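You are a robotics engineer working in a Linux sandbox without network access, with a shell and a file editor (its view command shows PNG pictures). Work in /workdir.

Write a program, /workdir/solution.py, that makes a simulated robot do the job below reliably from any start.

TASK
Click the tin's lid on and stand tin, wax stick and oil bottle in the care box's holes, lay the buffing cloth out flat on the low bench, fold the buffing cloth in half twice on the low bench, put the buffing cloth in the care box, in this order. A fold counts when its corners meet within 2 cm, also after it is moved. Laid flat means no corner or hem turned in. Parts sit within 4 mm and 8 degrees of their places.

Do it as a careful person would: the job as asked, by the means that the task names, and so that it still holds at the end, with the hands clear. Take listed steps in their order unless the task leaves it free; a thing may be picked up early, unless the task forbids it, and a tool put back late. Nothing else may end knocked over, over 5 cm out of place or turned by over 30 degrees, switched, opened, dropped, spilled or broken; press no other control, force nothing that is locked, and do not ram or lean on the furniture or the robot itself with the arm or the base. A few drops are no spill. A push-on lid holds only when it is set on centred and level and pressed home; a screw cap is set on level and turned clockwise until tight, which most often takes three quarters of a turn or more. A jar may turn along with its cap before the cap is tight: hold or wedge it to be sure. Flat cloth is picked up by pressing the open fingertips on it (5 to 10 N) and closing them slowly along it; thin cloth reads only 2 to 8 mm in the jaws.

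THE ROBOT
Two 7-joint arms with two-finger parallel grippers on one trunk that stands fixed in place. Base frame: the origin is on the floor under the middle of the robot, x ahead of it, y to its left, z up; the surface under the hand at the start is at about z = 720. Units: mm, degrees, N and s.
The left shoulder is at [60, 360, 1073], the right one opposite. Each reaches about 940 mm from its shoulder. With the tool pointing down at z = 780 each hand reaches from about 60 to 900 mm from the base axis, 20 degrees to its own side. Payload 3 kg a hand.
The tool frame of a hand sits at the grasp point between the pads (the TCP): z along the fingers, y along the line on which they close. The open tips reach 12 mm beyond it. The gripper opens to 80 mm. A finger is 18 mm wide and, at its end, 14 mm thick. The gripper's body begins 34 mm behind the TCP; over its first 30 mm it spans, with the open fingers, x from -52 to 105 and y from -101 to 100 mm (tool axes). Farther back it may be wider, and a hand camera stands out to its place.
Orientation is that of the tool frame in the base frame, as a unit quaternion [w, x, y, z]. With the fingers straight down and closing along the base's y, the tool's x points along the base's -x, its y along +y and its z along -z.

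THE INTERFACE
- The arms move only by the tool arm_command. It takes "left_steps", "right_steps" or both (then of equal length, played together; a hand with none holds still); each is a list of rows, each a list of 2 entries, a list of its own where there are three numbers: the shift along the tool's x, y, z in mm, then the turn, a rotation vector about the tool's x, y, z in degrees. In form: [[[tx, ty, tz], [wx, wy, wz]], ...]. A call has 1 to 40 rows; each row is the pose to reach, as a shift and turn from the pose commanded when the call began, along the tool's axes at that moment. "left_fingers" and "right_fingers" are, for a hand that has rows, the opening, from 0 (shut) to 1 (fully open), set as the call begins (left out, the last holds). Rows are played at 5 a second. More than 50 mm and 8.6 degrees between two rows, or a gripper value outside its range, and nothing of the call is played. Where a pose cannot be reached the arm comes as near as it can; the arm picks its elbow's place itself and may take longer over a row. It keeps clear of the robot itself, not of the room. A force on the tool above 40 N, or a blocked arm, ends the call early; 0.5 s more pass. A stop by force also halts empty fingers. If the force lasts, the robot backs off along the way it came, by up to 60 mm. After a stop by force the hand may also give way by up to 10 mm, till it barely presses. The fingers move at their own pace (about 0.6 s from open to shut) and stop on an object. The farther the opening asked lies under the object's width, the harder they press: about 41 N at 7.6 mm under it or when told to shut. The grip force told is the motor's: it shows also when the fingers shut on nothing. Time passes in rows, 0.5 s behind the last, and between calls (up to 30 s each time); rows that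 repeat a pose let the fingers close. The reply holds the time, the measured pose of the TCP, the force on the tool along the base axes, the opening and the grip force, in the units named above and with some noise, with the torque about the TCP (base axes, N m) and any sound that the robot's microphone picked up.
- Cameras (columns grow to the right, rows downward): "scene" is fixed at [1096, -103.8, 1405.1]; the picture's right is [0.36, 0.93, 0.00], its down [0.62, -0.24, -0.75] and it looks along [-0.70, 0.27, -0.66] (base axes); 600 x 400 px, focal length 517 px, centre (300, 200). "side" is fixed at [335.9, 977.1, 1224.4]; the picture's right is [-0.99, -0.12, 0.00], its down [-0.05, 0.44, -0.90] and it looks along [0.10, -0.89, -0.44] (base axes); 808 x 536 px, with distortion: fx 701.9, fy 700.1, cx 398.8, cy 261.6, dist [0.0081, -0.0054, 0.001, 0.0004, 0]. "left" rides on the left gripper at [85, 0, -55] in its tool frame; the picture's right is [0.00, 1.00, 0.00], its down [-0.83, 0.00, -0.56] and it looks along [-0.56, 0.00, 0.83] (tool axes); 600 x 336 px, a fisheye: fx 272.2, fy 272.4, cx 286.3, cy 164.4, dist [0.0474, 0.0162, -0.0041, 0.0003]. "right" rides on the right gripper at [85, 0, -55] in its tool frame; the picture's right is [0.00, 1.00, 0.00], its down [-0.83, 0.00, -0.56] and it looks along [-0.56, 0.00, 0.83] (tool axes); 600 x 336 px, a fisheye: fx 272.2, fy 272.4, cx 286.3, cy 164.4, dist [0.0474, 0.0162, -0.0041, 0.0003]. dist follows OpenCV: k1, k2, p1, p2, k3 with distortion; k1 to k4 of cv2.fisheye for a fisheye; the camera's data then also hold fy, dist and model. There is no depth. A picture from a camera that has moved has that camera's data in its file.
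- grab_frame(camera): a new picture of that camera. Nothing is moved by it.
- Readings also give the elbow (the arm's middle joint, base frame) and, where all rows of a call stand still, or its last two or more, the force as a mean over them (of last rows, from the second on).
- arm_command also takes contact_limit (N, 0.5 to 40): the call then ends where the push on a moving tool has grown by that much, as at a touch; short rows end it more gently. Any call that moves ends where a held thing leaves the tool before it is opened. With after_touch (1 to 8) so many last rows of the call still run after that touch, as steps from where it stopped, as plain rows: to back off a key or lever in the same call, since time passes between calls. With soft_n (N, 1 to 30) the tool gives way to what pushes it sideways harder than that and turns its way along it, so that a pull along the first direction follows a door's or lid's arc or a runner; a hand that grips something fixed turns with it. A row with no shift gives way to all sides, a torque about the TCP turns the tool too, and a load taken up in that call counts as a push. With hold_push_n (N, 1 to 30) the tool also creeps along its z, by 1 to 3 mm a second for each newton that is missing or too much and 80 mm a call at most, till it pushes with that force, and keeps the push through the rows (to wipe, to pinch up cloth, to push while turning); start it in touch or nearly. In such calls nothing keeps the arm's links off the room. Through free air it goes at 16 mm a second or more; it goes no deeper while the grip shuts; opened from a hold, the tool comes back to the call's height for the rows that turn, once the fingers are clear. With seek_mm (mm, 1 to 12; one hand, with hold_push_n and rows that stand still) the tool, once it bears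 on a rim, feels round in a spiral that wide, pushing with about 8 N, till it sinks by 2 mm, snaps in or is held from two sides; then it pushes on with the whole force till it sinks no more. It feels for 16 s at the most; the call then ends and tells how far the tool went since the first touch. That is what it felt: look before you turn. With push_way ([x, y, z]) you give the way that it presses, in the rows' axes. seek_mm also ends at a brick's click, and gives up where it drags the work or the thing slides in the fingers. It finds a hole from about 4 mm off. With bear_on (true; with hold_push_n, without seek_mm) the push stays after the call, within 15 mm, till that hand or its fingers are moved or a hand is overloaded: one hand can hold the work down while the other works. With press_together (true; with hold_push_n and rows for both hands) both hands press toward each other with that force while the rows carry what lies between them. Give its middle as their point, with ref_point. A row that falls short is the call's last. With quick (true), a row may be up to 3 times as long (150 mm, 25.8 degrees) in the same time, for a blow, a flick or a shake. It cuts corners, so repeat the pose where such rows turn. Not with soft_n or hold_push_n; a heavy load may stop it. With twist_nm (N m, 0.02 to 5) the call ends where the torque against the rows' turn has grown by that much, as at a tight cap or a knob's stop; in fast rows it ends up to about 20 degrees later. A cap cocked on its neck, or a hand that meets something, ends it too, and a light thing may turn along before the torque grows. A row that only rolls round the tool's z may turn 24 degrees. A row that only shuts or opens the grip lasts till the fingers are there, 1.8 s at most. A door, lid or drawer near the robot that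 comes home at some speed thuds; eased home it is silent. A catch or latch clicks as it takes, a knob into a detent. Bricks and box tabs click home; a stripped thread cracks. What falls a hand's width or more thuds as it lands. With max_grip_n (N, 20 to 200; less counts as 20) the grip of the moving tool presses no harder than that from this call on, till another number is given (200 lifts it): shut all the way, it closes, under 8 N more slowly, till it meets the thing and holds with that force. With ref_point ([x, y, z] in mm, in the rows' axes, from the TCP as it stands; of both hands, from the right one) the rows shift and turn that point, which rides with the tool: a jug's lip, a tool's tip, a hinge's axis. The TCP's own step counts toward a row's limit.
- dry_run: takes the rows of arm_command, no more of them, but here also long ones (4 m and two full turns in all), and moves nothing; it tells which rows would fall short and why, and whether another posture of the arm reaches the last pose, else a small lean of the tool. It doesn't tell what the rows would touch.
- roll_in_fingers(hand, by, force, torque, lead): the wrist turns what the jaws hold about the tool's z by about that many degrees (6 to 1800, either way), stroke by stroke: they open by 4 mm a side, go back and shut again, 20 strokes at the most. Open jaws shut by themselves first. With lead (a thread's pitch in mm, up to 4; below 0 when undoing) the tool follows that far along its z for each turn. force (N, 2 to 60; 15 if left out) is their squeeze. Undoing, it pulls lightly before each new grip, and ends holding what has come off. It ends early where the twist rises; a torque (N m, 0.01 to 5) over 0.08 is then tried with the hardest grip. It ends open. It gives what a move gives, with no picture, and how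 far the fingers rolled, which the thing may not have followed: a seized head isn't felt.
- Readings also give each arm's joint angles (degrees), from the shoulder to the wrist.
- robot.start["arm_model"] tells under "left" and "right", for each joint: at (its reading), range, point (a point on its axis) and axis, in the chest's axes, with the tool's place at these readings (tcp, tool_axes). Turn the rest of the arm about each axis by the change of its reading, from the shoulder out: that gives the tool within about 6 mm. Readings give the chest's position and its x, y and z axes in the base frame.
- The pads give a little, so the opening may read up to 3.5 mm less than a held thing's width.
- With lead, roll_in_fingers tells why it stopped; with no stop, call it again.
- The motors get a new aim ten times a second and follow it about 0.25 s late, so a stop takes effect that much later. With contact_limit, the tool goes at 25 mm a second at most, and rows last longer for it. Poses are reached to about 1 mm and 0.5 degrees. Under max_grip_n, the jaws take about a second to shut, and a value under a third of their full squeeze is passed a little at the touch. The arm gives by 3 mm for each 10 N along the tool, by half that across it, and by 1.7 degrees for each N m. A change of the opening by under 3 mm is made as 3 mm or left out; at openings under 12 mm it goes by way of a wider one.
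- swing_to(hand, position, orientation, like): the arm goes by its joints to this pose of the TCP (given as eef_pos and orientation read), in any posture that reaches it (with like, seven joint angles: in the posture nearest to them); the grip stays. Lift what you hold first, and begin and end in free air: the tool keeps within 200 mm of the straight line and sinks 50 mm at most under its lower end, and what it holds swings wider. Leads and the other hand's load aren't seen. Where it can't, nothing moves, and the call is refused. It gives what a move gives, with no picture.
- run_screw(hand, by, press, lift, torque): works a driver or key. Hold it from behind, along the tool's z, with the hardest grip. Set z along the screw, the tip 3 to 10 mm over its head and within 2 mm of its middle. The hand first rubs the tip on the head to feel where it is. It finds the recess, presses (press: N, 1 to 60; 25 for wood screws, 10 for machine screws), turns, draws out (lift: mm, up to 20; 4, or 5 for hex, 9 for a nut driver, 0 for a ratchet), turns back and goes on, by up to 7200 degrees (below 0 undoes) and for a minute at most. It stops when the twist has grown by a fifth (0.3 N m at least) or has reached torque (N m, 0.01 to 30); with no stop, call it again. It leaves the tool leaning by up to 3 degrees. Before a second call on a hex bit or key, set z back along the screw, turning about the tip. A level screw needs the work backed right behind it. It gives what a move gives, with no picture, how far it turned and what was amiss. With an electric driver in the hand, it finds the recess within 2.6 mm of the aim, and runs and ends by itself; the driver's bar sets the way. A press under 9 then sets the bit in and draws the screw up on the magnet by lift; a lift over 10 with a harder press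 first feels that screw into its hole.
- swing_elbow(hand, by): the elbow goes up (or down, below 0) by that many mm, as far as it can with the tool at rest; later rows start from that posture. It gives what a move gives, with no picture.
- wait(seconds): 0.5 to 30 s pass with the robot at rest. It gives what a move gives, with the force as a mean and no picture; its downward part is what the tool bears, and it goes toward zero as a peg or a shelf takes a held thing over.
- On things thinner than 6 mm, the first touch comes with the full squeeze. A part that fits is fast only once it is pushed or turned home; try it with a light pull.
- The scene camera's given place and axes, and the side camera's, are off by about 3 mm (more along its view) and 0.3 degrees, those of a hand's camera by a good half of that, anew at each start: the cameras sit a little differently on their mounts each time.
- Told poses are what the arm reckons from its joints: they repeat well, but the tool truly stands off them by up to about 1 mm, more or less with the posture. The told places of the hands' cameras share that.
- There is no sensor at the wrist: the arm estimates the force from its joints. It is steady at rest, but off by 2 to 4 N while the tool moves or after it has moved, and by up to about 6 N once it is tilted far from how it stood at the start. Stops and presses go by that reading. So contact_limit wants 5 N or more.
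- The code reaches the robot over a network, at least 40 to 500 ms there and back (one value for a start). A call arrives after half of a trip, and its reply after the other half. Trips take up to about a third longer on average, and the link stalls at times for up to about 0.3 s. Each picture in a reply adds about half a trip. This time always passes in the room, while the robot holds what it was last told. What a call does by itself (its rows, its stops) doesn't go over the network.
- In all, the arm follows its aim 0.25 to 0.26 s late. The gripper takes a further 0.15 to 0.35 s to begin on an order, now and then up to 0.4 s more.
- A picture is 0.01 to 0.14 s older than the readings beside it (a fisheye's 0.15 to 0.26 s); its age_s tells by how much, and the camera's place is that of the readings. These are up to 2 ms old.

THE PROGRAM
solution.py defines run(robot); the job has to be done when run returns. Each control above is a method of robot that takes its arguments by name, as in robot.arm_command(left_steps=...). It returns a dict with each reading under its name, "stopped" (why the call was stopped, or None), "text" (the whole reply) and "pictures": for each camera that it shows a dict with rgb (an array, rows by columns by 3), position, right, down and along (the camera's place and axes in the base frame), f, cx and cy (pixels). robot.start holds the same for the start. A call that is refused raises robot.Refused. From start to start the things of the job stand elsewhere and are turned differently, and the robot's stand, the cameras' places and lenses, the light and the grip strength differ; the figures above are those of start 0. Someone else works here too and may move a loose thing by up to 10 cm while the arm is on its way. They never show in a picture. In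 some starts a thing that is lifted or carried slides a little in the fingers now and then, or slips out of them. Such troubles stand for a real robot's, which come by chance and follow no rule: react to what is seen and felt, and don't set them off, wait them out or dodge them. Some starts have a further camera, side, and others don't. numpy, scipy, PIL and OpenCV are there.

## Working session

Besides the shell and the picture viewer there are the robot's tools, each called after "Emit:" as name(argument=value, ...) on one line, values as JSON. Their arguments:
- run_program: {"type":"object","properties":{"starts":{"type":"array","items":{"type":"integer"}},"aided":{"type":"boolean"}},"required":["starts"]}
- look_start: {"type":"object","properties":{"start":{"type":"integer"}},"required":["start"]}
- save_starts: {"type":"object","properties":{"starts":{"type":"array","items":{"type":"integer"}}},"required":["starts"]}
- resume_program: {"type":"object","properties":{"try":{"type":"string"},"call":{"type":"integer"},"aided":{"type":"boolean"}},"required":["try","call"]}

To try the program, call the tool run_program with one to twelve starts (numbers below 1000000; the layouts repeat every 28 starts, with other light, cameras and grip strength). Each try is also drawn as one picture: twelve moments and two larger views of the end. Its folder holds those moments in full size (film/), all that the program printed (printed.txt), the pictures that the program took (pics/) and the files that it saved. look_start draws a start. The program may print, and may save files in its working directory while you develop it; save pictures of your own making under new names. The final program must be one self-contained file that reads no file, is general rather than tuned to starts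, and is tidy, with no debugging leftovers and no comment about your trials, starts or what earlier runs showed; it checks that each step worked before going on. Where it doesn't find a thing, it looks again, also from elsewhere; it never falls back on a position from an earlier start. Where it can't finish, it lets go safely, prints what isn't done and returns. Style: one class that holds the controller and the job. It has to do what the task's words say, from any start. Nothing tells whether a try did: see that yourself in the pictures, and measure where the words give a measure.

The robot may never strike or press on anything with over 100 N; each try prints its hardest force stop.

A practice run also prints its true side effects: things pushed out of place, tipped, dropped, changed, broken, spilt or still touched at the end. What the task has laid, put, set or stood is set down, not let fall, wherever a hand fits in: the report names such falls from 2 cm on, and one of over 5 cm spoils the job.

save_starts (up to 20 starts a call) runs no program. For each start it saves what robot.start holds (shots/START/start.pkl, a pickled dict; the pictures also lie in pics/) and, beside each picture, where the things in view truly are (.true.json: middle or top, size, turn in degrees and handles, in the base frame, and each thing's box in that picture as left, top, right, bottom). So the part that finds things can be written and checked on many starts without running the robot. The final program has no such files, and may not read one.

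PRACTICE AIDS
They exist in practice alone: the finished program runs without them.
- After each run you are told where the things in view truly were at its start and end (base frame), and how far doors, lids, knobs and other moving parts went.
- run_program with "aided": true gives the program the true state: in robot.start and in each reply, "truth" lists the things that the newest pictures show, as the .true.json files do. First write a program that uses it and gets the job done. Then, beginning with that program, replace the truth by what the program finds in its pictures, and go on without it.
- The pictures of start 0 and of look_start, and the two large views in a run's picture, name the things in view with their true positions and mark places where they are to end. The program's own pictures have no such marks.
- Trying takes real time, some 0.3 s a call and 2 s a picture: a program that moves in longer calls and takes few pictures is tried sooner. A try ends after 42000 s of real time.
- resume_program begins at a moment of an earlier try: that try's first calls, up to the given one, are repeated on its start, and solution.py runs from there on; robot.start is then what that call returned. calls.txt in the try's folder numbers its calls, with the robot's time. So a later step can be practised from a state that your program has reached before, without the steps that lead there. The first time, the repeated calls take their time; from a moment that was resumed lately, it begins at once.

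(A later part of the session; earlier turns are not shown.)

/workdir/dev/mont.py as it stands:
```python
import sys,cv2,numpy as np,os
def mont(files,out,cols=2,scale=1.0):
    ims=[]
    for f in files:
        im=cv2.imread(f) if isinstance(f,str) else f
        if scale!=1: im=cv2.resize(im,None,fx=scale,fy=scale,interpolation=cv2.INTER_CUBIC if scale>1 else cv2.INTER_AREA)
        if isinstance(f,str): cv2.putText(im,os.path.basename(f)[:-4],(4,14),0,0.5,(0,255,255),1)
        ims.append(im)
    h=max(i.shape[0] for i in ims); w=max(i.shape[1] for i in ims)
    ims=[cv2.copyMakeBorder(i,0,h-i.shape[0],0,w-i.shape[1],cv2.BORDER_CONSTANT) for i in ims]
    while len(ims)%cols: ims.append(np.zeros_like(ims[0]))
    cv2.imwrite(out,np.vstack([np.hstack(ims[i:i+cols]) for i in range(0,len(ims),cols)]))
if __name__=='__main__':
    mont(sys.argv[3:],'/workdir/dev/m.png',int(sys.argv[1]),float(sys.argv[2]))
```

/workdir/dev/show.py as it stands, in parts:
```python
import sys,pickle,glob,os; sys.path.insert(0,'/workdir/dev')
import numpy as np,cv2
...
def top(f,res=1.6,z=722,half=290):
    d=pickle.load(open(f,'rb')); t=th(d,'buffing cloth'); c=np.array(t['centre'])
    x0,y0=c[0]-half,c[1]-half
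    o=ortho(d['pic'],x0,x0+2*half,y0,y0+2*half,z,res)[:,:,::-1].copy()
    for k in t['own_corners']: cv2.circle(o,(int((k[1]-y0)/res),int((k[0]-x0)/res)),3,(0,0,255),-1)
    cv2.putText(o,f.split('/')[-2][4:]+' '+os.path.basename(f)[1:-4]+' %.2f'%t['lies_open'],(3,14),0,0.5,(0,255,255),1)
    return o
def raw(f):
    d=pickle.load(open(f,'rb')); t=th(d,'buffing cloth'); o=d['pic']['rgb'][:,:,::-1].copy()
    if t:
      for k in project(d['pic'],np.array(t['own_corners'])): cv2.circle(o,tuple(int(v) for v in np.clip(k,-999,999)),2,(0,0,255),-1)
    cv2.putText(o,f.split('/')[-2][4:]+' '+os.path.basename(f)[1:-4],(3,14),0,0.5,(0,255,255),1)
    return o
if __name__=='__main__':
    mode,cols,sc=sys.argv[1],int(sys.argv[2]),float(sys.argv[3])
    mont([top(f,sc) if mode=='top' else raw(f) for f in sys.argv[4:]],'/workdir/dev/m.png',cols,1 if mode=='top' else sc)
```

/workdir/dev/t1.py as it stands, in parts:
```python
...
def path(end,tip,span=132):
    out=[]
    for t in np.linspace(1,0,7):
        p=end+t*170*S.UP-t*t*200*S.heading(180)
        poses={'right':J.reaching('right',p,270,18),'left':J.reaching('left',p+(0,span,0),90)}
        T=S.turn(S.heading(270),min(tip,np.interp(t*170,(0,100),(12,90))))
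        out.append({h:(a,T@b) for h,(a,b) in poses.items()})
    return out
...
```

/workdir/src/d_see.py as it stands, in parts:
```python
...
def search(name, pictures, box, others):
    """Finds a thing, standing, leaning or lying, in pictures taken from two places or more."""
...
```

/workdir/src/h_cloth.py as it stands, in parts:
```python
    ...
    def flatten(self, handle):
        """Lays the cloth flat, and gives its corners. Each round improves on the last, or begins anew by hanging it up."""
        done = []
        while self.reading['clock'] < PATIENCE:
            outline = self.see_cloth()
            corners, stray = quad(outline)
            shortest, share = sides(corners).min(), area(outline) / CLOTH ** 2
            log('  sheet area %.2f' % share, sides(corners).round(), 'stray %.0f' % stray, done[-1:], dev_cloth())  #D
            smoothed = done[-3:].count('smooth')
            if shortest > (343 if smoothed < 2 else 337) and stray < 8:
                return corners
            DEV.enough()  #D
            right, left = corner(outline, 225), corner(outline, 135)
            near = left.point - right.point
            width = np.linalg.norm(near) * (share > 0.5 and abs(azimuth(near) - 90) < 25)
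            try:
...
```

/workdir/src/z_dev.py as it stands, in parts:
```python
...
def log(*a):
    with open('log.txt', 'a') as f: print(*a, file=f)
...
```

```bash
cd /workdir && for d in runs/01[6-9]_start146 runs/020_start146; do echo "== $d"; grep -E ">>" $d/log.txt | cut -c1-150 | head -12; done; awk '/== folded 350/{f=1} f{print} /fold grip/{exit}' runs/021_start185/log.txt | cut -c1-190
```

```text
== runs/016_start146
  >> pinched mean [527. 341. 723.] rel c2 [[-327, 9, 1], [-327, 3, 0], [0, 0, 0], [-3, 7, 6]] spread 327 top 753.0
  >> out0 hang mean [438. 278. 732.] rel c2 [[-84, 166, 21], [-76, 60, 0], [0, 0, 0], [-69, 166, 25]] spread 187 top 921.0
  >> out0 mid mean [460. 283. 721.] rel c2 [[-39, 178, 0], [-79, 57, 0], [0, 0, 0], [-24, 172, 0]] spread 182 top 864.0
  >> out0 laid mean [461. 278. 721.] rel c2 [[-41, 179, 0], [-110, 19, 0], [0, 0, 0], [-25, 174, 0]] spread 184 top 765.0
  >> out70 hang mean [404. 281. 741.] rel c2 [[-112, 183, 47], [-134, 25, 0], [0, 0, 0], [-90, 169, 34]] spread 220 top 924.0
  >> out70 mid mean [443. 279. 721.] rel c2 [[-29, 180, 0], [-131, 20, 0], [0, 0, 0], [-24, 165, 0]] spread 190 top 865.0
  >> out70 laid mean [460. 281. 721.] rel c2 [[-43, 185, 0], [-112, 31, 0], [0, 0, 0], [-31, 179, 0]] spread 190 top 765.0
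  >> in25 hang mean [724. 272. 735.] rel c2 [[-65, 205, 25], [-122, 81, 0], [0, 0, 0], [-62, 206, 31]] spread 217 top 924.0
  >> in25 mid mean [695. 276. 721.] rel c2 [[-121, 213, 0], [-121, 78, 0], [0, 0, 0], [-119, 211, 1]] spread 245 top 866.0
  >> in25 laid mean [680. 277. 721.] rel c2 [[-92, 213, 0], [-104, 70, 0], [0, 0, 0], [-90, 210, 1]] spread 232 top 762.0
  >> in0 hang mean [706. 272. 733.] rel c2 [[-69, 205, 23], [-115, 90, 0], [0, 0, 0], [-62, 203, 25]] spread 218 top 920.0
  >> in0 mid mean [672. 277. 721.] rel c2 [[-132, 222, 0], [-111, 93, 0], [0, 0, 0], [-108, 212, 0]] spread 258 top 862.0
== runs/017_start146
  >> halved c2 [700, 336, 721] rel [[-355, 5, 2], [-353, 1, 0], [0, 0, 0], [1, 9, 7]] spread 356 top 734.0 op 80.1 29.6
  >> pressed c2 [700, 337, 721] rel [[-355, 4, 2], [-353, 0, 0], [0, 0, 0], [1, 8, 7]] spread 356 top 735.0 op 55.9 55.6
  >> sym shut c2 [679, 338, 721] rel [[-312, 5, 2], [-310, 0, 0], [0, 0, 0], [0, 5, 7]] spread 312 top 742.0 op 10.1 3.1
  >> sym opened c2 [684, 345, 721] rel [[-324, 10, 2], [-323, 6, 0], [0, 0, 0], [-1, 6, 7]] spread 324 top 742.0 op 56.4 55.9
  >> asym shut c2 [691, 302, 721] rel [[-320, 61, 2], [-318, 57, 0], [0, 0, 0], [-4, 5, 6]] spread 326 top 743.0 op 0.0 9.9
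  >> lifted c2 [689, 300, 721] rel [[-319, 64, 2], [-317, 60, 0], [0, 0, 0], [-5, 4, 7]] spread 325 top 754.0 op 0.0 9.4
  >> out0 hang c2 [459, 233, 730] rel [[-14, 3, -8], [-9, 0, -9], [0, 0, 0], [-21, 14, -5]] spread 26 top 922.0 op 0.0 9.4
  >> out0 mid c2 [472, 228, 721] rel [[-36, 2, 1], [-25, 4, 0], [0, 0, 0], [-11, 29, 0]] spread 37 top 837.0 op 0.0 9.4
  >> out0 laid c2 [460, 225, 723] rel [[-40, -14, -2], [-24, -4, -2], [0, 0, 0], [1, 32, -2]] spread 62 top 770.0 op 0.0 9.4
  >> out70 hang c2 [465, 189, 722] rel [[-47, 15, -1], [-26, 16, -1], [0, 0, 0], [-45, 48, 3]] spread 66 top 921.0 op 0.0 9.4
  >> out70 mid c2 [465, 194, 721] rel [[-48, 8, 0], [-27, 9, 6], [0, 0, 0], [-14, 39, 0]] spread 49 top 836.0 op 0.0 9.4
  >> out70 laid c2 [463, 200, 721] rel [[-50, -19, 0], [-31, 1, 0], [0, 0, 0], [-11, 33, 0]] spread 65 top 763.0 op 0.0 9.4
== runs/018_start146
  >> halved c2 [700, 336, 721] rel [[-355, 5, 2], [-353, 1, 0], [0, 0, 0], [1, 9, 7]] spread 356 top 734.0 op 80.1 29.6
  >> sym shut c2 [683, 338, 721] rel [[-316, 5, 2], [-314, 1, 0], [0, 0, 0], [1, 8, 7]] spread 317 top 740.0 op 4.7 3.9
  >> lifted c2 [684, 338, 721] rel [[-317, 5, 2], [-316, 1, 0], [0, 0, 0], [0, 7, 7]] spread 317 top 752.0 op 4.4 2.3
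  >> in0 first hang c2 [678, 341, 740] rel [[-16, 10, 3], [-15, 2, 0], [0, 0, 0], [10, 3, 1]] spread 27 top 918.0 op 4.4 2.3
  >> in0 first mid c2 [650, 347, 721] rel [[-42, 7, 0], [-5, -11, 1], [0, 0, 0], [3, 3, 6]] spread 46 top 832.0 op 4.4 2.3
  >> in0 first laid c2 [647, 347, 721] rel [[-39, 7, 0], [-6, -10, 1], [0, 0, 0], [2, 2, 7]] spread 42 top 750.0 op 4.4 2.3
  >> out0 hang c2 [432, 341, 740] rel [[-18, 7, 3], [-8, 5, -2], [0, 0, 0], [9, 0, 3]] spread 28 top 919.0 op 4.4 2.3
  >> out0 mid c2 [463, 339, 721] rel [[-12, 8, 1], [-11, 4, 0], [0, 0, 0], [21, 5, 0]] spread 33 top 832.0 op 4.4 2.3
  >> out0 laid c2 [465, 339, 721] rel [[-13, 7, 1], [-12, 4, 0], [0, 0, 0], [20, 5, 0]] spread 33 top 751.0 op 4.4 2.3
  >> out70 hang c2 [400, 354, 750] rel [[-25, 8, 12], [-21, -2, 0], [0, 0, 0], [7, -6, -3]] spread 38 top 919.0 op 4.2 2.3
  >> out70 mid c2 [463, 351, 721] rel [[-4, 12, 2], [-6, 3, 0], [0, 0, 0], [18, 0, 0]] spread 25 top 834.0 op 4.2 2.3
  >> out70 laid c2 [466, 349, 721] rel [[-5, 10, 2], [-7, 2, 0], [0, 0, 0], [17, 1, 0]] spread 24 top 753.0 op 3.9 2.3
== runs/019_start146
  >> halved c2 [700, 336, 721] rel [[-355, 5, 2], [-353, 1, 0], [0, 0, 0], [1, 9, 7]] spread 356 top 734.0 op 80.1 29.6
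  >> sym shut c2 [686, 338, 721] rel [[-318, 9, 2], [-318, 5, 0], [0, 0, 0], [-1, 6, 7]] spread 318 top 741.0 op 4.4 3.9
  >> lifted c2 [686, 338, 721] rel [[-319, 9, 2], [-318, 5, 0], [0, 0, 0], [-1, 6, 7]] spread 319 top 753.0 op 4.4 3.9
  >> A180 hang c2 [656, 349, 737] rel [[-15, 7, -1], [-14, 1, -3], [0, 0, 0], [9, 4, 2]] spread 24 top 913.0 op 4.4 3.9
  >> A early c2 [650, 355, 722] rel [[-14, 6, -1], [-1, -2, -1], [0, 0, 0], [3, 3, 4]] spread 18 top 864.0 op 4.4 3.9
  >> A laid c2 [629, 355, 723] rel [[-11, 6, -2], [0, -2, -1], [0, 0, 0], [3, 1, 7]] spread 17 top 748.0 op 4.4 3.9
  >> B180 hang c2 [663, 351, 738] rel [[-12, 5, -2], [-11, 2, -4], [0, 0, 0], [9, 2, 3]] spread 22 top 914.0 op 4.4 3.9
  >> B early c2 [631, 355, 722] rel [[-15, 4, -1], [-3, -1, -1], [0, 0, 0], [19, -1, 1]] spread 34 top 858.0 op 4.4 3.9
  >> B laid c2 [629, 353, 722] rel [[-12, 6, -1], [-2, 0, -1], [0, 0, 0], [6, 1, 8]] spread 21 top 749.0 op 4.4 3.9
  >> C180 hang c2 [712, 347, 736] rel [[-14, 7, -1], [-11, 7, -3], [0, 0, 0], [5, 5, 1]] spread 19 top 913.0 op 4.4 3.9
  >> C early c2 [696, 355, 723] rel [[-11, 5, -2], [-1, 2, -2], [0, 0, 0], [5, 3, 3]] spread 17 top 876.0 op 4.4 3.9
  >> C laid c2 [627, 353, 724] rel [[-9, 6, -3], [1, 3, -2], [0, 0, 0], [4, 2, 8]] spread 17 top 749.0 op 4.4 3.9
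== runs/020_start146
  >> halved c2 [700, 336, 721] rel [[-355, 5, 2], [-353, 1, 0], [0, 0, 0], [1, 9, 7]] spread 356 top 734.0 op 80.1 29.6
  >> sym shut c2 [685, 340, 721] rel [[-319, 4, 2], [-317, 1, 0], [0, 0, 0], [-13, 8, 4]] spread 319 top 744.0 op 4.4 3.6
  >> lifted c2 [685, 340, 721] rel [[-318, 5, 2], [-317, 1, 0], [0, 0, 0], [-12, 9, 4]] spread 318 top 754.0 op 4.4 3.6
  >> C180 hang c2 [712, 348, 733] rel [[-13, 7, 1], [-12, 1, 0], [0, 0, 0], [13, 13, 18]] spread 33 top 912.0 op 4.4 3.6
  >> C early c2 [700, 353, 721] rel [[-14, 5, 0], [-5, -2, 0], [0, 0, 0], [-12, 15, 8]] spread 21 top 876.0 op 4.4 3.6
  >> C laid c2 [630, 352, 725] rel [[-13, 6, -4], [-4, -2, -2], [0, 0, 0], [-20, 17, 0]] spread 26 top 748.0 op 4.4 3.6
  >> opened c2 [630, 352, 725] rel [[-13, 6, -4], [-4, -2, -2], [0, 0, 0], [-19, 17, 0]] spread 25 top 743.0 op 24.4 23.7
  >> released c2 [630, 352, 725] rel [[-13, 6, -4], [-4, -2, -2], [0, 0, 0], [-19, 17, 0]] spread 25 top 742.0 op 24.4 23.7
  >> down c2 [631, 352, 725] rel [[-13, 6, -4], [-4, -2, -2], [0, 0, 0], [-18, 17, 2]] spread 25 top 744.0 op 23.7 23.7
  >> reclamped c2 [631, 351, 725] rel [[-12, 7, -4], [-3, -1, -2], [0, 0, 0], [-17, 16, 3]] spread 24 top 744.0 op 0.0 0.0
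  >> D180 hang c2 [631, 351, 725] rel [[-12, 7, -4], [-4, -1, -2], [0, 0, 0], [-17, 16, 3]] spread 24 top 743.0 op 0.0 0.0
  >> D early c2 [631, 351, 725] rel [[-12, 7, -4], [-4, -1, -2], [0, 0, 0], [-17, 16, 3]] spread 24 top 743.0 op 0.0 0.0
  == folded 350.0 [170. 354. 171. 363.] stray 5 TRUE open 0.52 top 735 sides [5, 348, 12, 357] diag [349, 356] z [3, 1, 1, 4]
  #238 r t=438.0 rt=2355 n=12  at [523. 145. 828.] err [ 0.2  0.4 -0.1] 0.2 F [ 1. -1.  0.] op 59.8 J [46, 38, 1, 105, 27, 26, -66]  
  #238 l t=438.0 rt=2355 n=12  at [522. 276. 828.] err [-0.4  0.6  0.3] 0.3 F [-0. -0. -1.] op 59.8 J [-1, 15, 10, 143, -8, 23, -74]  
  #239 picture right look_at_hems 
     cloth [[345, 295, 723], [346, 290, 721], [694, 288, 721], [702, 297, 724]] top 735.0 open 0.52
    corner [333. 133.] angle 81 [ 0.9 11.4]
    corner [711. 132.] angle 86 [10.1  1. ]
  #240 picture left look_at_hems 
     cloth [[345, 295, 723], [346, 290, 721], [694, 288, 721], [702, 297, 724]] top 735.0 open 0.52
    corner [346. 293.] angle 91 [8.  1.3]
    corner [704. 294.] angle 89 [3.4 6.3]
  #241 r t=440.3 rt=2365 n=4  at [524. 142. 740.] err [0.5 0.2 0.8] 0.2 F [1. 0. 0.] op 45.9 J [43, 50, 5, 100, 28, 19, -70]  
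  #241 l t=440.3 rt=2365 n=4  at [527. 283. 739.] err [-0.1  0.6  0.1] 0.4 F [-0.  0.  1.] op 45.9 J [2, 30, 5, 139, -14, 12, -71]  
  #242 r t=442.3 rt=2380 n=6 hold_p at [525. 144. 736.] err [ 1.3  3.1 -2.8] 0.3 F [-1. -2. 12.] op 45.9 J [43, 50, 5, 99, 28, 19, -70]  
  #242 l t=442.3 rt=2380 n=6 hold_p at [527. 283. 736.] err [ 0.3  0.8 -3.5] 0.4 F [-0.  0.  5.] op 45.9 J [2, 31, 5, 138, -14, 11, -71]  
  #243 r t=448.3 rt=2431 n=2 hold_p at [525. 146. 736.] err [-0.2  1.8 -0.1] 0.4 F [-2. -1. 13.] op 3.1 J [44, 50, 4, 99, 28, 20, -69]  
  #243 l t=448.3 rt=2431 n=2 hold_p at [528. 283. 736.] err [ 0.8 -0.1  0.3] 0.7 F [ 0. -1. 11.] op 3.7 J [2, 31, 5, 138, -14, 11, -71]  
  #244 r t=449.5 rt=2442 n=2  at [524. 144. 746.] err [-1.5 -1.9 -8.1] 0.2 F [ 1.  1. -1.] op 2.5 J [44, 49, 4, 100, 27, 20, -69]  
  #244 l t=449.5 rt=2442 n=2  at [527. 283. 749.] err [-1.3  0.3 -5.2] 0.6 F [-0.  1.  0.] op 2.5 J [1, 28, 6, 139, -13, 13, -71]  
    pinched 46 [2.5, 2.5]
  #245 picture right take_hems 
     cloth [[366, 302, 722], [362, 293, 721], [679, 293, 721], [670, 303, 723]] top 752.0 open 0.46
  #246 picture left take_hems 
     cloth [[366, 302, 722], [362, 293, 721], [679, 293, 721], [670, 303, 723]] top 752.0 open 0.46
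    fold grip TRUE spread 317 / 317 [[0, 0, 2], [-4, -9, 1], [313, -9, 1], [304, 1, 3]] top 752
```

```bash
cd /workdir && cat > dev/gather.py <<'E'
import re,sys,glob,ast,numpy as np
for d in sorted(glob.glob('runs/021_start*')):
    L=open(d+'/log.txt').read().split('\n'); var=None
    for i,l in enumerate(L):
        if '== variant' in l: var=ast.literal_eval(l.split('variant ')[1])
        if 'fold grip' in l:
            cl=[(j,np.array(ast.literal_eval(L[j].split('cloth ')[1].split(' top')[0]))) for j in range(i-24,i) if L[j].startswith('     cloth')]
            hp=[L[j] for j in range(i-24,i) if 'hold_p' in L[j] and ' l t=' in L[j]]
            pin=[L[j] for j in range(i-24,i) if 'pinched' in L[j]][-1]
            a,b=cl[-3][1],cl[-1][1]
            P=np.array(re.search(r'at \[(.*?)\]',hp[0]).group(1).split(),float)
            near=sorted([k for k in range(4) if a[k,0]<P[0]],key=lambda k:a[k,2]); far=sorted([k for k in range(4) if a[k,0]>P[0]],key=lambda k:a[k,2])
            print(d[-3:],'push',var['push'],'in',var['inset'],pin.strip(),'| B near/far',b[near[0],0]-a[near[0],0],a[far[0],0]-b[far[0],0],'T',b[near[1],0]-a[near[1],0],a[far[1],0]-b[far[1],0],'| hem-finger B %.0f T %.0f'%((a[near[0],1]+a[far[0],1])/2-P[1],(a[near[1],1]+a[far[1],1])/2-P[1]),'z',P[2],[re.search(r'F \[(.*?)\] op (\S+)',h).groups() for h in hp])
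E
python dev/gather.py
```

```text
168 push 8 in 11 pinched 46 [2.0, 2.4] | B near/far 9 4 T 21 17 | hem-finger B 2 T 12 z 735.0 [('-1.  1.  6.', '45.6'), ('-1.  1.  8.', '2.4')]
168 push 12 in 11 pinched 43 [4.0, 2.4] | B near/far 9 2 T 21 16 | hem-finger B 6 T 12 z 735.0 [('-2.  2.  9.', '42.8'), ('-8. -1. 28.', '2.4'), ('-0. -0. -1.', '2.4')]
171 push 8 in 15 pinched 43 [2.1, 2.3] | B near/far 7 4 T 20 14 | hem-finger B 9 T 17 z 735.0 [('-2. -0.  8.', '42.6'), ('-2.  0.  7.', '2.3')]
171 push 12 in 15 pinched 50 [2.6, 2.3] | B near/far 11 14 T 16 32 | hem-finger B 8 T 18 z 735.0 [('-2.  0.  9.', '49.9'), ('-2.  0. 13.', '4.9')]
172 push 12 in 15 pinched 46 [2.3, 2.9] | B near/far 7 7 T 18 17 | hem-finger B 10 T 20 z 734.0 [('-0.  1.  5.', '46.0'), ('-0. -2. 10.', '2.9')]
177 push 8 in 15 pinched 46 [2.0, 2.3] | B near/far 9 4 T 20 15 | hem-finger B 10 T 16 z 735.0 [('-2.  0.  8.', '45.5'), ('-2.  1.  8.', '2.3')]
185 push 12 in 11 pinched 46 [2.5, 2.5] | B near/far 16 15 T 21 32 | hem-finger B 6 T 13 z 736.0 [('-0.  0.  5.', '45.9'), (' 0. -1. 11.', '3.7')]
188 push 8 in 15 pinched 50 [2.4, 4.3] | B near/far 18 25 T 19 29 | hem-finger B 10 T 16 z 735.0 [('-1. -2.  5.', '49.9'), ('-2. -2.  8.', '6.5')]
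188 push 12 in 15 pinched 46 [2.2, 2.6] | B near/far 9 5 T 20 15 | hem-finger B 14 T 16 z 735.0 [('-3. -2. 15.', '45.6'), (' 1. -2.  8.', '2.6')]
191 push 12 in 15 pinched 43 [3.1, 2.4] | B near/far 10 1 T 22 10 | hem-finger B 10 T 17 z 735.0 [('-1. -0.  1.', '43.0'), (' 0. -0. -1.', '2.4'), ('-2.  2.  5.', '2.4')]
191 push 8 in 11 pinched 50 [3.4, 2.4] | B near/far 17 15 T 20 16 | hem-finger B 6 T 12 z 735.0 [('-1. -0.  3.', '49.9'), ('-2. -0.  7.', '2.4')]
```

```bash
cd /workdir
for s in 170 177 179 173; do echo "== $s"; n=$(grep -n -m1 -E "ERROR (stopped in row . \((left|right) hand\): the arm was blocked|an arm fell short)" runs/021_start$s/log.txt | cut -d: -f1); sed -n "$((n-17)),$((n+5))p" runs/021_start$s/log.txt | grep -v -E "corner|  cloth|picture" | sed -e 's/rt=[0-9]* //' | cut -c1-210; done
```

```text
== 170
  #261 l t=443.6 n=2  at [370. 640. 827.] err [ 0.3 -0.5 -0.8] 0.3 F [-1.  0. -0.] op 0.0 J [-20, 10, -20, 153, 11, 18, -142]  
  #261 r t=443.6 n=2  at [358. 333. 828.] err [-0.8  0.3  0.2] 0.3 F [-0.  1. -0.] op 0.0 J [57, 56, 14, 70, -13, 56, -15]  
  #262 r t=445.4 n=5  at [343. 327. 738.] err [-1.   0.3  0.5] 0.3 F [ 0.  2. -0.] op 0.0 J [59, 63, 12, 70, -15, 48, -13]  
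  #262 l t=445.4 n=5  at [357. 647. 737.] err [ 0.8 -0.7 -0.9] 0.4 F [ 1. -1.  3.] op 0.0 J [-58, 31, 19, 154, 29, -20, -161]  
  #263 r t=447.2 n=6 hold_p at [344. 328. 735.] err [-0.1  1.2 -1.8] 0.3 F [-0.  3.  6.] op 0.0 J [59, 64, 12, 70, -15, 48, -13]  
  #263 l t=447.2 n=6 hold_p at [357. 647. 737.] err [ 0.8 -0.8 -1.4] 0.4 F [ 2. -1.  4.] op 0.0 J [-57, 32, 18, 154, 28, -20, -161]  
    smooth pull 23 out 5
  #264 r t=448.8 n=5 hold_p at [321. 323. 735.] err [0.4 0.3 0. ] 0.0 F [2. 3. 6.] op 0.0 J [60, 61, 12, 75, -15, 45, -11]  
  #264 l t=448.8 n=5 hold_p at [336. 652. 737.] err [ 1.7 -0.5  0.1] 0.0 F [ 2. -2.  9.] op 0.0 J [-62, 31, 19, 156, 24, -22, -161]  
  #265 l t=449.6 n=1  at [334. 654. 750.] err [-1.2  1.2 -2.1] 0.1 F [-0.  0.  1.] op 0.0 J [-62, 28, 19, 157, 25, -20, -160]  
  #265 r t=449.6 n=1  at [320. 322. 745.] err [-0.8 -1.8 -5. ] 0.4 F [ 1.  2. -2.] op 0.0 J [59, 60, 13, 76, -15, 46, -11]  
  #266 l t=451.0 n=2  at [334. 653. 750.] err [-0.1 -0.4  0.5] 0.1 F [-0.  0.  2.] op 29.9 J [-62, 28, 19, 157, 25, -20, -160]  
  #266 r t=451.0 n=2  at [320. 322. 747.] err [0.  0.3 1.6] 0.1 F [ 1.  2. -2.] op 29.9 J [59, 60, 13, 76, -15, 46, -11]  
  #267 l t=452.4 n=4  at [335. 653. 819.] err [ 0.6 -0.8 -0.2] 0.2 F [1. 0. 1.] op 29.9 J [-57, 11, 16, 162, 27, -7, -159]  
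  #267 r t=452.4 n=4  at [320. 322. 817.] err [-0.4  0.7  1.5] 0.1 F [ 1.  2. -1.] op 29.9 J [58, 52, 14, 80, -14, 51, -12]  
  #268 r t=453.8 n=11  at [319. 323. 842.] err [-111.2  322.9 -177.8] 7.9 F [-1.  3.  1.] op 29.9 J [58, 49, 15, 80, -14, 52, -12] stopped in row 2 (left hand): the arm was blocked (arm near the other arm); the
  #268 l t=453.8 n=11  at [335. 654. 842.] err [  0.8   0.7 -47.7] 0.2 F [0. 0. 1.] op 29.9 J [-46, 5, 6, 162, 29, -2, -160] stopped in row 2 (left hand): the arm was blocked (arm near the other arm); the comma
ERROR stopped in row 2 (left hand): the arm was blocked (arm near the other arm); the commanded pose is now the measured one
  #269 l t=454.8 n=2  at [335. 655. 842.] err [ 0.   0.6 -0.6] 0.2 F [-1. -0.  0.] op 29.9 J [-46, 5, 6, 162, 29, -2, -160]  
  #269 r t=454.8 n=2  at [320. 322. 839.] err [ 1.6 -0.8 -2.8] 0.4 F [1. 3. 1.] op 29.9 J [58, 49, 15, 80, -14, 52, -12]  
  #270 r t=455.6 n=11  at [320. 322. 840.] err [-109.8  322.3 -179.6] 7.8 F [0. 3. 1.] op 29.9 J [58, 49, 15, 80, -14, 52, -12] stopped in row 1 (left hand): the arm was blocked (arm near the other arm); the co
  #270 l t=455.6 n=11  at [335. 655. 842.] err [  0.1   0.5 -47.6] 0.2 F [ 2. -1.  2.] op 29.9 J [-47, 5, 6, 162, 29, -2, -160] stopped in row 1 (left hand): the arm was blocked (arm near the other arm); the co
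ERROR (drop) stopped in row 1 (left hand): the arm was blocked (arm near the other arm); the commanded pose is now the measured one
== 177
  #171 l t=313.1 n=2  at [305. 644. 827.] err [-0.   1.3 -0.6] 0.3 F [-1. -1.  0.] op 0.0 J [-14, 5, -32, 160, 10, 16, -146]  
  #171 r t=313.1 n=2  at [308. 338. 829.] err [-0.5  0.6  0.7] 0.5 F [ 0.  0. -0.] op 0.0 J [67, 52, 5, 76, -5, 52, -17]  
  #172 r t=316.8 n=4  at [295. 331. 738.] err [-0.2  1.2  1.3] 0.5 F [-1. -1.  1.] op 0.0 J [68, 60, 4, 76, -6, 44, -16]  
  #172 l t=316.8 n=4  at [293. 653. 737.] err [ 0.3  1.4 -0.6] 0.3 F [ 0. -2.  0.] op 0.0 J [42, 71, -62, 152, 121, 54, -209]  
  #173 r t=318.7 n=6 hold_p at [295. 332. 734.] err [ 0.1  1.9 -3.1] 0.6 F [-1. -2.  9.] op 0.0 J [68, 60, 4, 76, -6, 44, -16]  
  #173 l t=318.7 n=6 hold_p at [293. 653. 737.] err [ 0.2  1.4 -1.1] 0.1 F [ 2. -2.  8.] op 0.0 J [41, 71, -62, 152, 121, 54, -209]  
    smooth pull 22 out 5
  #174 r t=320.4 n=5 hold_p at [274. 327. 734.] err [0.5 0.3 0.1] 0.1 F [4. 2. 6.] op 0.0 J [69, 58, 4, 80, -6, 42, -14]  
  #174 l t=320.4 n=5 hold_p at [272. 658. 737.] err [1.2 0.2 0.1] 0.1 F [ 3. -2.  9.] op 0.0 J [42, 75, -62, 154, 123, 59, -210]  
  #175 l t=321.1 n=1  at [271. 658. 737.] err [ -1.4   0.3 -14.7] 0.6 F [-0. -2.  1.] op 0.0 J [42, 76, -63, 154, 124, 60, -209] stopped in row 1 (right hand): the arm was blocked (forearm on the other arm); th
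  #175 r t=321.1 n=1  at [274. 327. 734.] err [  0.3  -0.1 -14.7] 0.2 F [-1. -0. -0.] op 0.0 J [69, 58, 4, 80, -6, 41, -14] stopped in row 1 (right hand): the arm was blocked (forearm on the other arm); the com
ERROR stopped in row 1 (right hand): the arm was blocked (forearm on the other arm); the commanded pose is now the measured one
  #176 l t=322.2 n=2  at [271. 659. 737.] err [0.1 0.1 0. ] 0.2 F [-1. -2.  1.] op 0.0 J [42, 76, -63, 154, 124, 60, -209]  {'the left upper arm leant on something, up to 26 N': '', 'hardest press of base, trun
  #176 r t=322.2 n=2  at [274. 327. 734.] err [ 0.  -0.1 -0.1] 0.1 F [-1. -0.  1.] op 0.0 J [69, 58, 4, 80, -6, 41, -14]  {'the left upper arm leant on something, up to 26 N': '', 'hardest press of base, trunk 
  #177 l t=323.3 n=2  at [270. 660. 739.] err [-0.8  1.2  1.4] 0.4 F [-1. -1. -0.] op 23.9 J [42, 76, -63, 155, 123, 60, -208] stopped in row 1 (left hand): the arm was blocked (upper arm on the other arm); the
  #177 r t=323.3 n=2  at [275. 328. 734.] err [0.6 1.  0.1] 0.1 F [-1. -0. -1.] op 23.9 J [69, 58, 4, 80, -6, 41, -14] stopped in row 1 (left hand): the arm was blocked (upper arm on the other arm); the command
  #178 l t=324.2 n=1  at [271. 660. 746.] err [ 0.7  0.  -0.5] 0.1 F [-1.  0. -1.] op 23.9 J [42, 74, -64, 155, 122, 59, -209]  {'the left upper arm leant on something, up to 16 N': '', 'hardest press of base, 
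== 179
  #209 l t=459.4 n=2  at [393. 492. 829.] err [-0.  -0.9  0.6] 0.2 F [-1.  0.  1.] op 0.0 J [-29, 2, 7, 163, -1, 15, -113]  
  #209 r t=459.4 n=2  at [386. 179. 828.] err [ 0.3 -0.3  0. ] 0.2 F [-0. -1.  0.] op 0.0 J [56, 34, 3, 109, -2, 37, -28]  
  #210 r t=461.2 n=4  at [371. 175. 738.] err [0.4 0.6 0.7] 0.2 F [-0. -0.  1.] op 0.0 J [57, 44, 2, 108, -4, 28, -26]  
  #210 l t=461.2 n=4  at [379. 503. 739.] err [-0.8 -1.5  1. ] 0.3 F [-2.  1.  1.] op 0.0 J [-17, 29, -9, 165, -10, -27, -105]  
  #211 r t=463.4 n=6 hold_p at [371. 175. 734.] err [ 0.8  0.6 -3.5] 0.3 F [ 0. -1.  7.] op 0.0 J [57, 44, 2, 108, -4, 28, -26]  
  #211 l t=463.4 n=6 hold_p at [380. 503. 737.] err [ 0.4 -1.6 -1. ] 0.5 F [-2.  1.  7.] op 0.0 J [-17, 29, -9, 164, -10, -27, -105]  
    smooth pull 24 out 1
  #212 r t=465.6 n=6 hold_p at [348. 175. 734.] err [0.4 0.2 0. ] 0.1 F [ 2. -0.  5.] op 0.0 J [59, 43, 3, 111, -4, 26, -24]  
  #212 l t=465.6 n=6 hold_p at [358. 505. 737.] err [ 1.7  0.7 -0.3] 0.2 F [ 2. -1. 11.] op 0.0 J [-18, 30, -10, 167, -12, -31, -106]  
  #213 l t=467.0 n=1  at [357. 504. 748.] err [-1.4 -0.8 -3.4] 0.1 F [-2.  1.  0.] op 0.0 J [-18, 26, -11, 168, -12, -29, -106]  
  #213 r t=467.0 n=1  at [347. 174. 746.] err [-1.2 -1.  -2.9] 0.3 F [-1. -1. -2.] op 0.0 J [59, 41, 3, 112, -4, 27, -24]  
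  #214 l t=468.9 n=2  at [357. 504. 748.] err [0.1 0.1 0.1] 0.0 F [-2.  1.  0.] op 29.9 J [-18, 26, -11, 168, -12, -29, -106]  
  #214 r t=468.9 n=2  at [347. 174. 746.] err [0.  0.1 0.3] 0.0 F [-1. -1. -2.] op 29.9 J [59, 41, 3, 112, -4, 27, -24]  
  #215 l t=471.0 n=4  at [356. 505. 818.] err [-0.3  0.2  0.1] 0.1 F [-1.  1.  0.] op 29.9 J [0, 6, -33, 174, -24, -13, -99]  
  #215 r t=471.0 n=4  at [346. 174. 815.] err [-0.1  0.2 -0.4] 0.0 F [-1.  0. -2.] op 29.9 J [58, 32, 4, 114, -4, 34, -24]  
  #216 r t=473.1 n=11  at [347. 174. 853.] err [ -82.9  326.4 -167.2] 8.5 F [ 1. -1. -0.] op 29.9 J [58, 28, 4, 115, -3, 37, -25]  {'left hand out of reach, approached as far as the arm can': 'row 1 (row 1: joi
  #216 l t=473.1 n=11  at [357. 505. 831.] err [  0.6   0.5 -59.3] 0.2 F [-1.  0. -0.] op 29.9 J [12, 1, -43, 175, -16, -10, -105]  {'left hand out of reach, approached as far as the arm can': 'row 1 (row 1: jo
ERROR an arm fell short
  #217 l t=474.7 n=2  at [357. 505. 831.] err [0.  0.  0.1] 0.0 F [-1.  0. -0.] op 29.9 J [12, 1, -43, 175, -16, -10, -105]  
  #217 r t=474.7 n=2  at [347. 174. 853.] err [-0.1  0.  -0.1] 0.0 F [ 1. -1. -0.] op 29.9 J [58, 28, 4, 115, -3, 37, -25]  
  #218 r t=476.3 n=11  at [347. 174. 872.] err [ -83.1  326.4 -148.5] 8.5 F [ 0. -0. -1.] op 29.9 J [57, 26, 5, 115, -3, 39, -25]  {'left hand out of reach, approached as far as the arm can': 'row 1 (row 1: joi
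  #218 l t=476.3 n=11  at [358. 505. 831.] err [  0.9   0.  -59.4] 0.0 F [-1.  0.  0.] op 29.9 J [12, 1, -43, 175, -16, -10, -104]  {'left hand out of reach, approached as far as the arm can': 'row 1 (row 1: jo
ERROR (drop) an arm fell short
== 173
  #463 r t=838.8 n=11  at [392. 141. 828.] err [-0.1  0.1  0.1] 0.2 F [-1.  0.  1.] op 60.1 J [36, 32, 21, 115, -19, 36, -18]  
  #463 l t=838.8 n=11  at [407. 450. 828.] err [-0.2 -0.6  0.1] 0.3 F [ 2.  2. -1.] op 59.6 J [11, 2, -24, 163, 5, 15, -111]  
  #466 l t=840.8 n=2  at [407. 450. 828.] err [-0.2 -0.7  0. ] 0.3 F [ 2.  2. -2.] op 0.0 J [11, 2, -24, 163, 5, 15, -111]  
  #466 r t=840.8 n=2  at [392. 141. 828.] err [0.  0.1 0.2] 0.2 F [-1.  0.  1.] op 0.0 J [36, 32, 21, 115, -19, 36, -18]  
  #467 r t=842.7 n=5  at [379. 135. 738.] err [-0.2 -0.4  0.7] 0.2 F [-0.  1.  2.] op 0.0 J [40, 42, 16, 114, -24, 27, -13]  
  #467 l t=842.7 n=5  at [394. 454. 738.] err [ 0.  -1.3  0.3] 0.3 F [-2.  0.  1.] op 0.0 J [-43, 34, 32, 163, 33, -31, -139]  
  #468 r t=844.5 n=6 hold_p at [380. 137. 735.] err [ 1.   1.  -2.3] 0.3 F [ 1. -0.  6.] op 0.0 J [40, 43, 15, 114, -24, 26, -13]  
  #468 l t=844.5 n=6 hold_p at [394. 454. 738.] err [ 0.3 -1.4 -0.1] 0.5 F [-0.  1.  1.] op 0.0 J [-43, 34, 32, 163, 33, -31, -139]  
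    smooth pull 46 out 6
  #469 r t=846.5 n=9 hold_p at [341. 134. 735.] err [6.4 0.5 0. ] 0.2 F [2. 2. 6.] op 0.0 J [43, 40, 15, 119, -25, 24, -9]  {'left hand out of reach, approached as far as the arm can': 'row 7 (row 7: joint 6 at
  #469 l t=846.5 n=9 hold_p at [360. 460. 737.] err [11.4 -2.3 -1.3] 0.2 F [ 2. -1. 11.] op 0.0 J [-37, 31, 20, 169, 16, -33, -125]  {'left hand out of reach, approached as far as the arm can': 'row 7 (row 7: j
ERROR an arm fell short
  #470 l t=847.5 n=2  at [360. 461. 737.] err [-0.4  1.   0.5] 0.2 F [-1. -0.  2.] op 0.0 J [-24, 30, 5, 169, 2, -32, -112]  
  #470 r t=847.5 n=2  at [340. 134. 735.] err [-0.4 -0.3 -0.1] 0.3 F [-1.  2.  7.] op 0.0 J [43, 40, 15, 119, -25, 24, -9]  
  #471 l t=849.8 n=2  at [360. 461. 740.] err [0.  0.8 2.9] 0.2 F [-1.  0. 14.] op 23.3 J [-24, 29, 5, 170, 2, -32, -112]  
  #471 r t=849.8 n=2  at [340. 134. 736.] err [-0.5 -0.2  0.9] 0.2 F [-1.  1.  2.] op 24.0 J [43, 40, 15, 119, -25, 24, -9]  
  #472 l t=851.5 n=4  at [359. 461. 804.] err [-1.2 -0.2 -5.8] 0.3 F [-2.  2. -0.] op 24.0 J [-64, 14, 53, 174, 36, -20, -139]  
```

```bash
cd /workdir && cat > dev/seq.py <<'E'
# seq.py DIR [from] [to] : top views of the last overlook before each 'sheet' line
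import sys,re,glob; sys.path.insert(0,'/workdir/dev')
from show import *
def sheets(d):
    out=[]; last=None
    for l in open(d+'/log.txt'):
        m=re.match(r'  #(\d+) picture \w+ (\w+)',l)
        if m: last='%s/p%03d_%s.pkl'%(d,int(m.group(1)),m.group(2))
        if 'sheet area' in l: out.append((last,re.search(r"\[('\w+')?\]",l).group(0)))
        if 'apex' in l: out.append((last,'apex'))
    return out
if __name__=='__main__':
    ims=[]
    for a in sys.argv[3:]:
        d,lo,hi=a.split(':')
        for f,n in sheets(glob.glob('runs/'+d.replace('.','_start'))[0])[int(lo):int(hi)]:
            o=top(f,float(sys.argv[2]),half=250); cv2.putText(o,n,(3,30),0,0.5,(0,255,255),1); ims.append(o)
    mont(ims,'/workdir/dev/m.png',int(sys.argv[1]),1)
E
python dev/seq.py 6 1.9 021.175:0:12 021.173:3:15
```

```text
(no output)
```

View /workdir/dev/m.png

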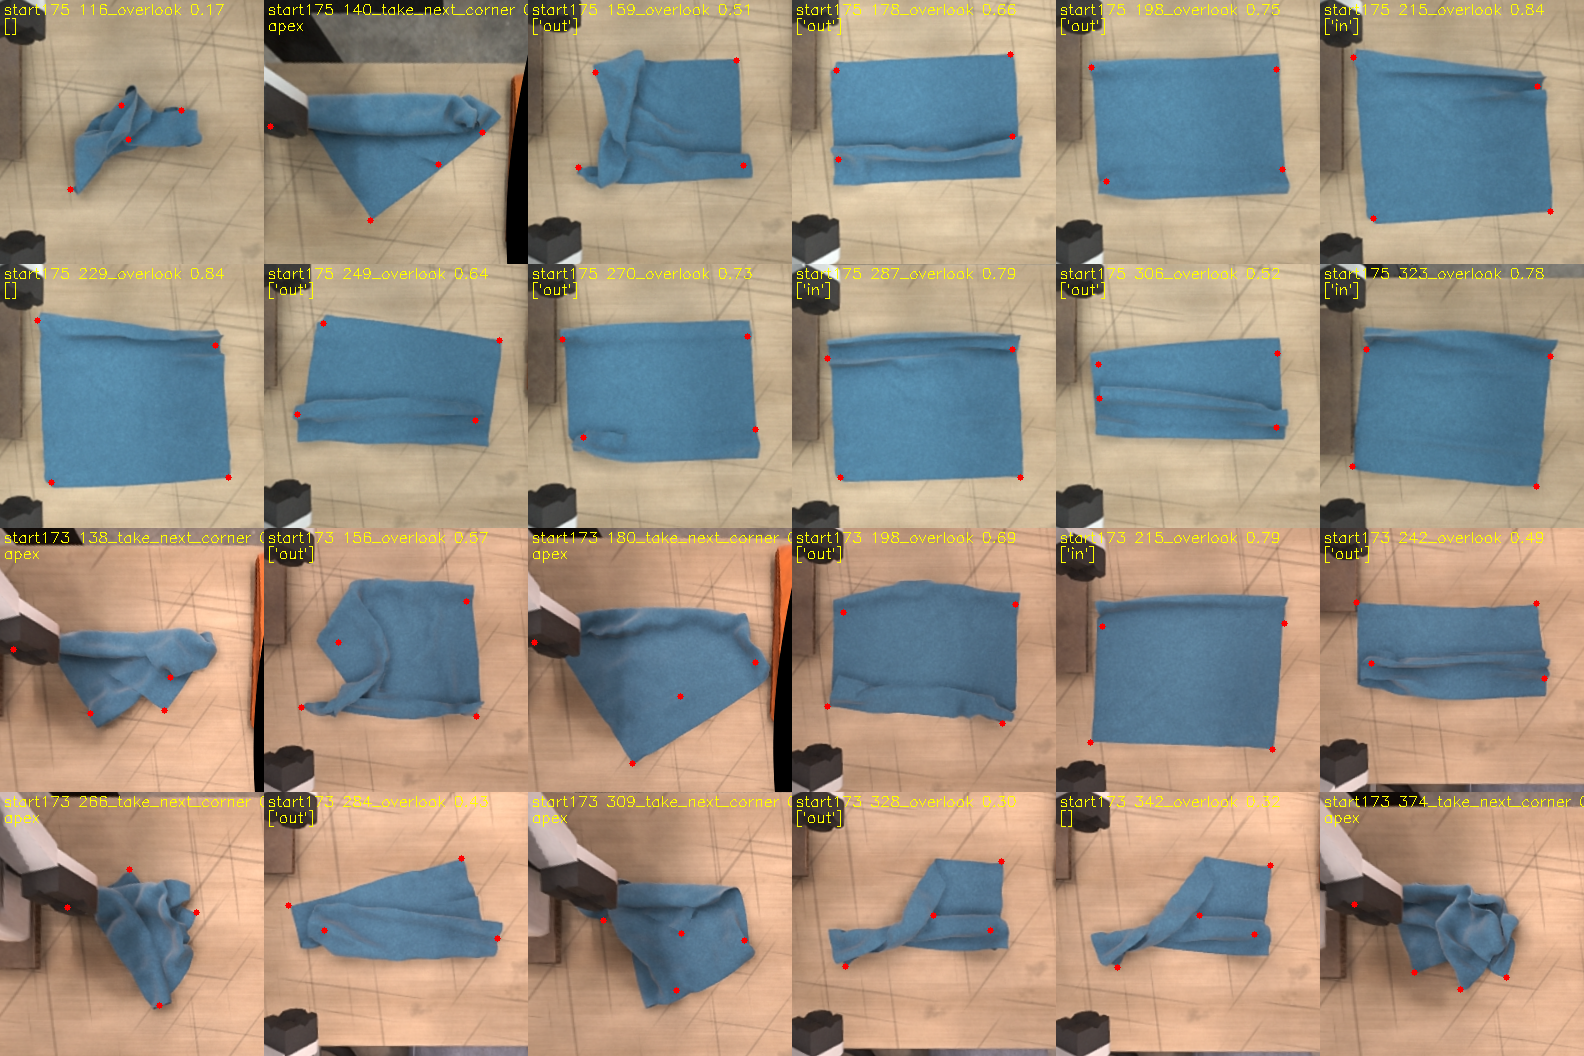

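```bash
cd /workdir && ls runs/021_start173/*catch* runs/021_start175/*catch* runs/021_start172/*catch* | xargs -n1 basename | cut -c2-4 | tr '\n' ' '; cat > dev/hang.py <<'E'
import sys,glob; sys.path.insert(0,'/workdir/dev')
from show import *
ims=[]
for d in sys.argv[1:]:
    fs=sorted(glob.glob('runs/%s/*catch*'%d.replace('.','_start'))); n=-99
    for f in fs:
        k=int(f.split('/p')[-1][:3])
        if k-n>20: ims.append(raw(f)[:,170:430].copy()); cv2.putText(ims[-1],d[4:]+' %d'%k,(3,14),0,0.5,(0,255,255),1); n=k
mont(ims,'/workdir/dev/m.png',6,1)
E
python dev/hang.py 021.173 021.172 021.175 021.188
```

```text
262 265 267 269 417 420 422 424 454 457 459 461 490 493 495 497 528 531 533 535 122 125 127 129 164 167 169 171 250 253 255 257 292 295 297 299 350 353 355 357 362 364 366 124 127 129 131 351 354 356 358 395 398 400 402 460 463 465 467 
```

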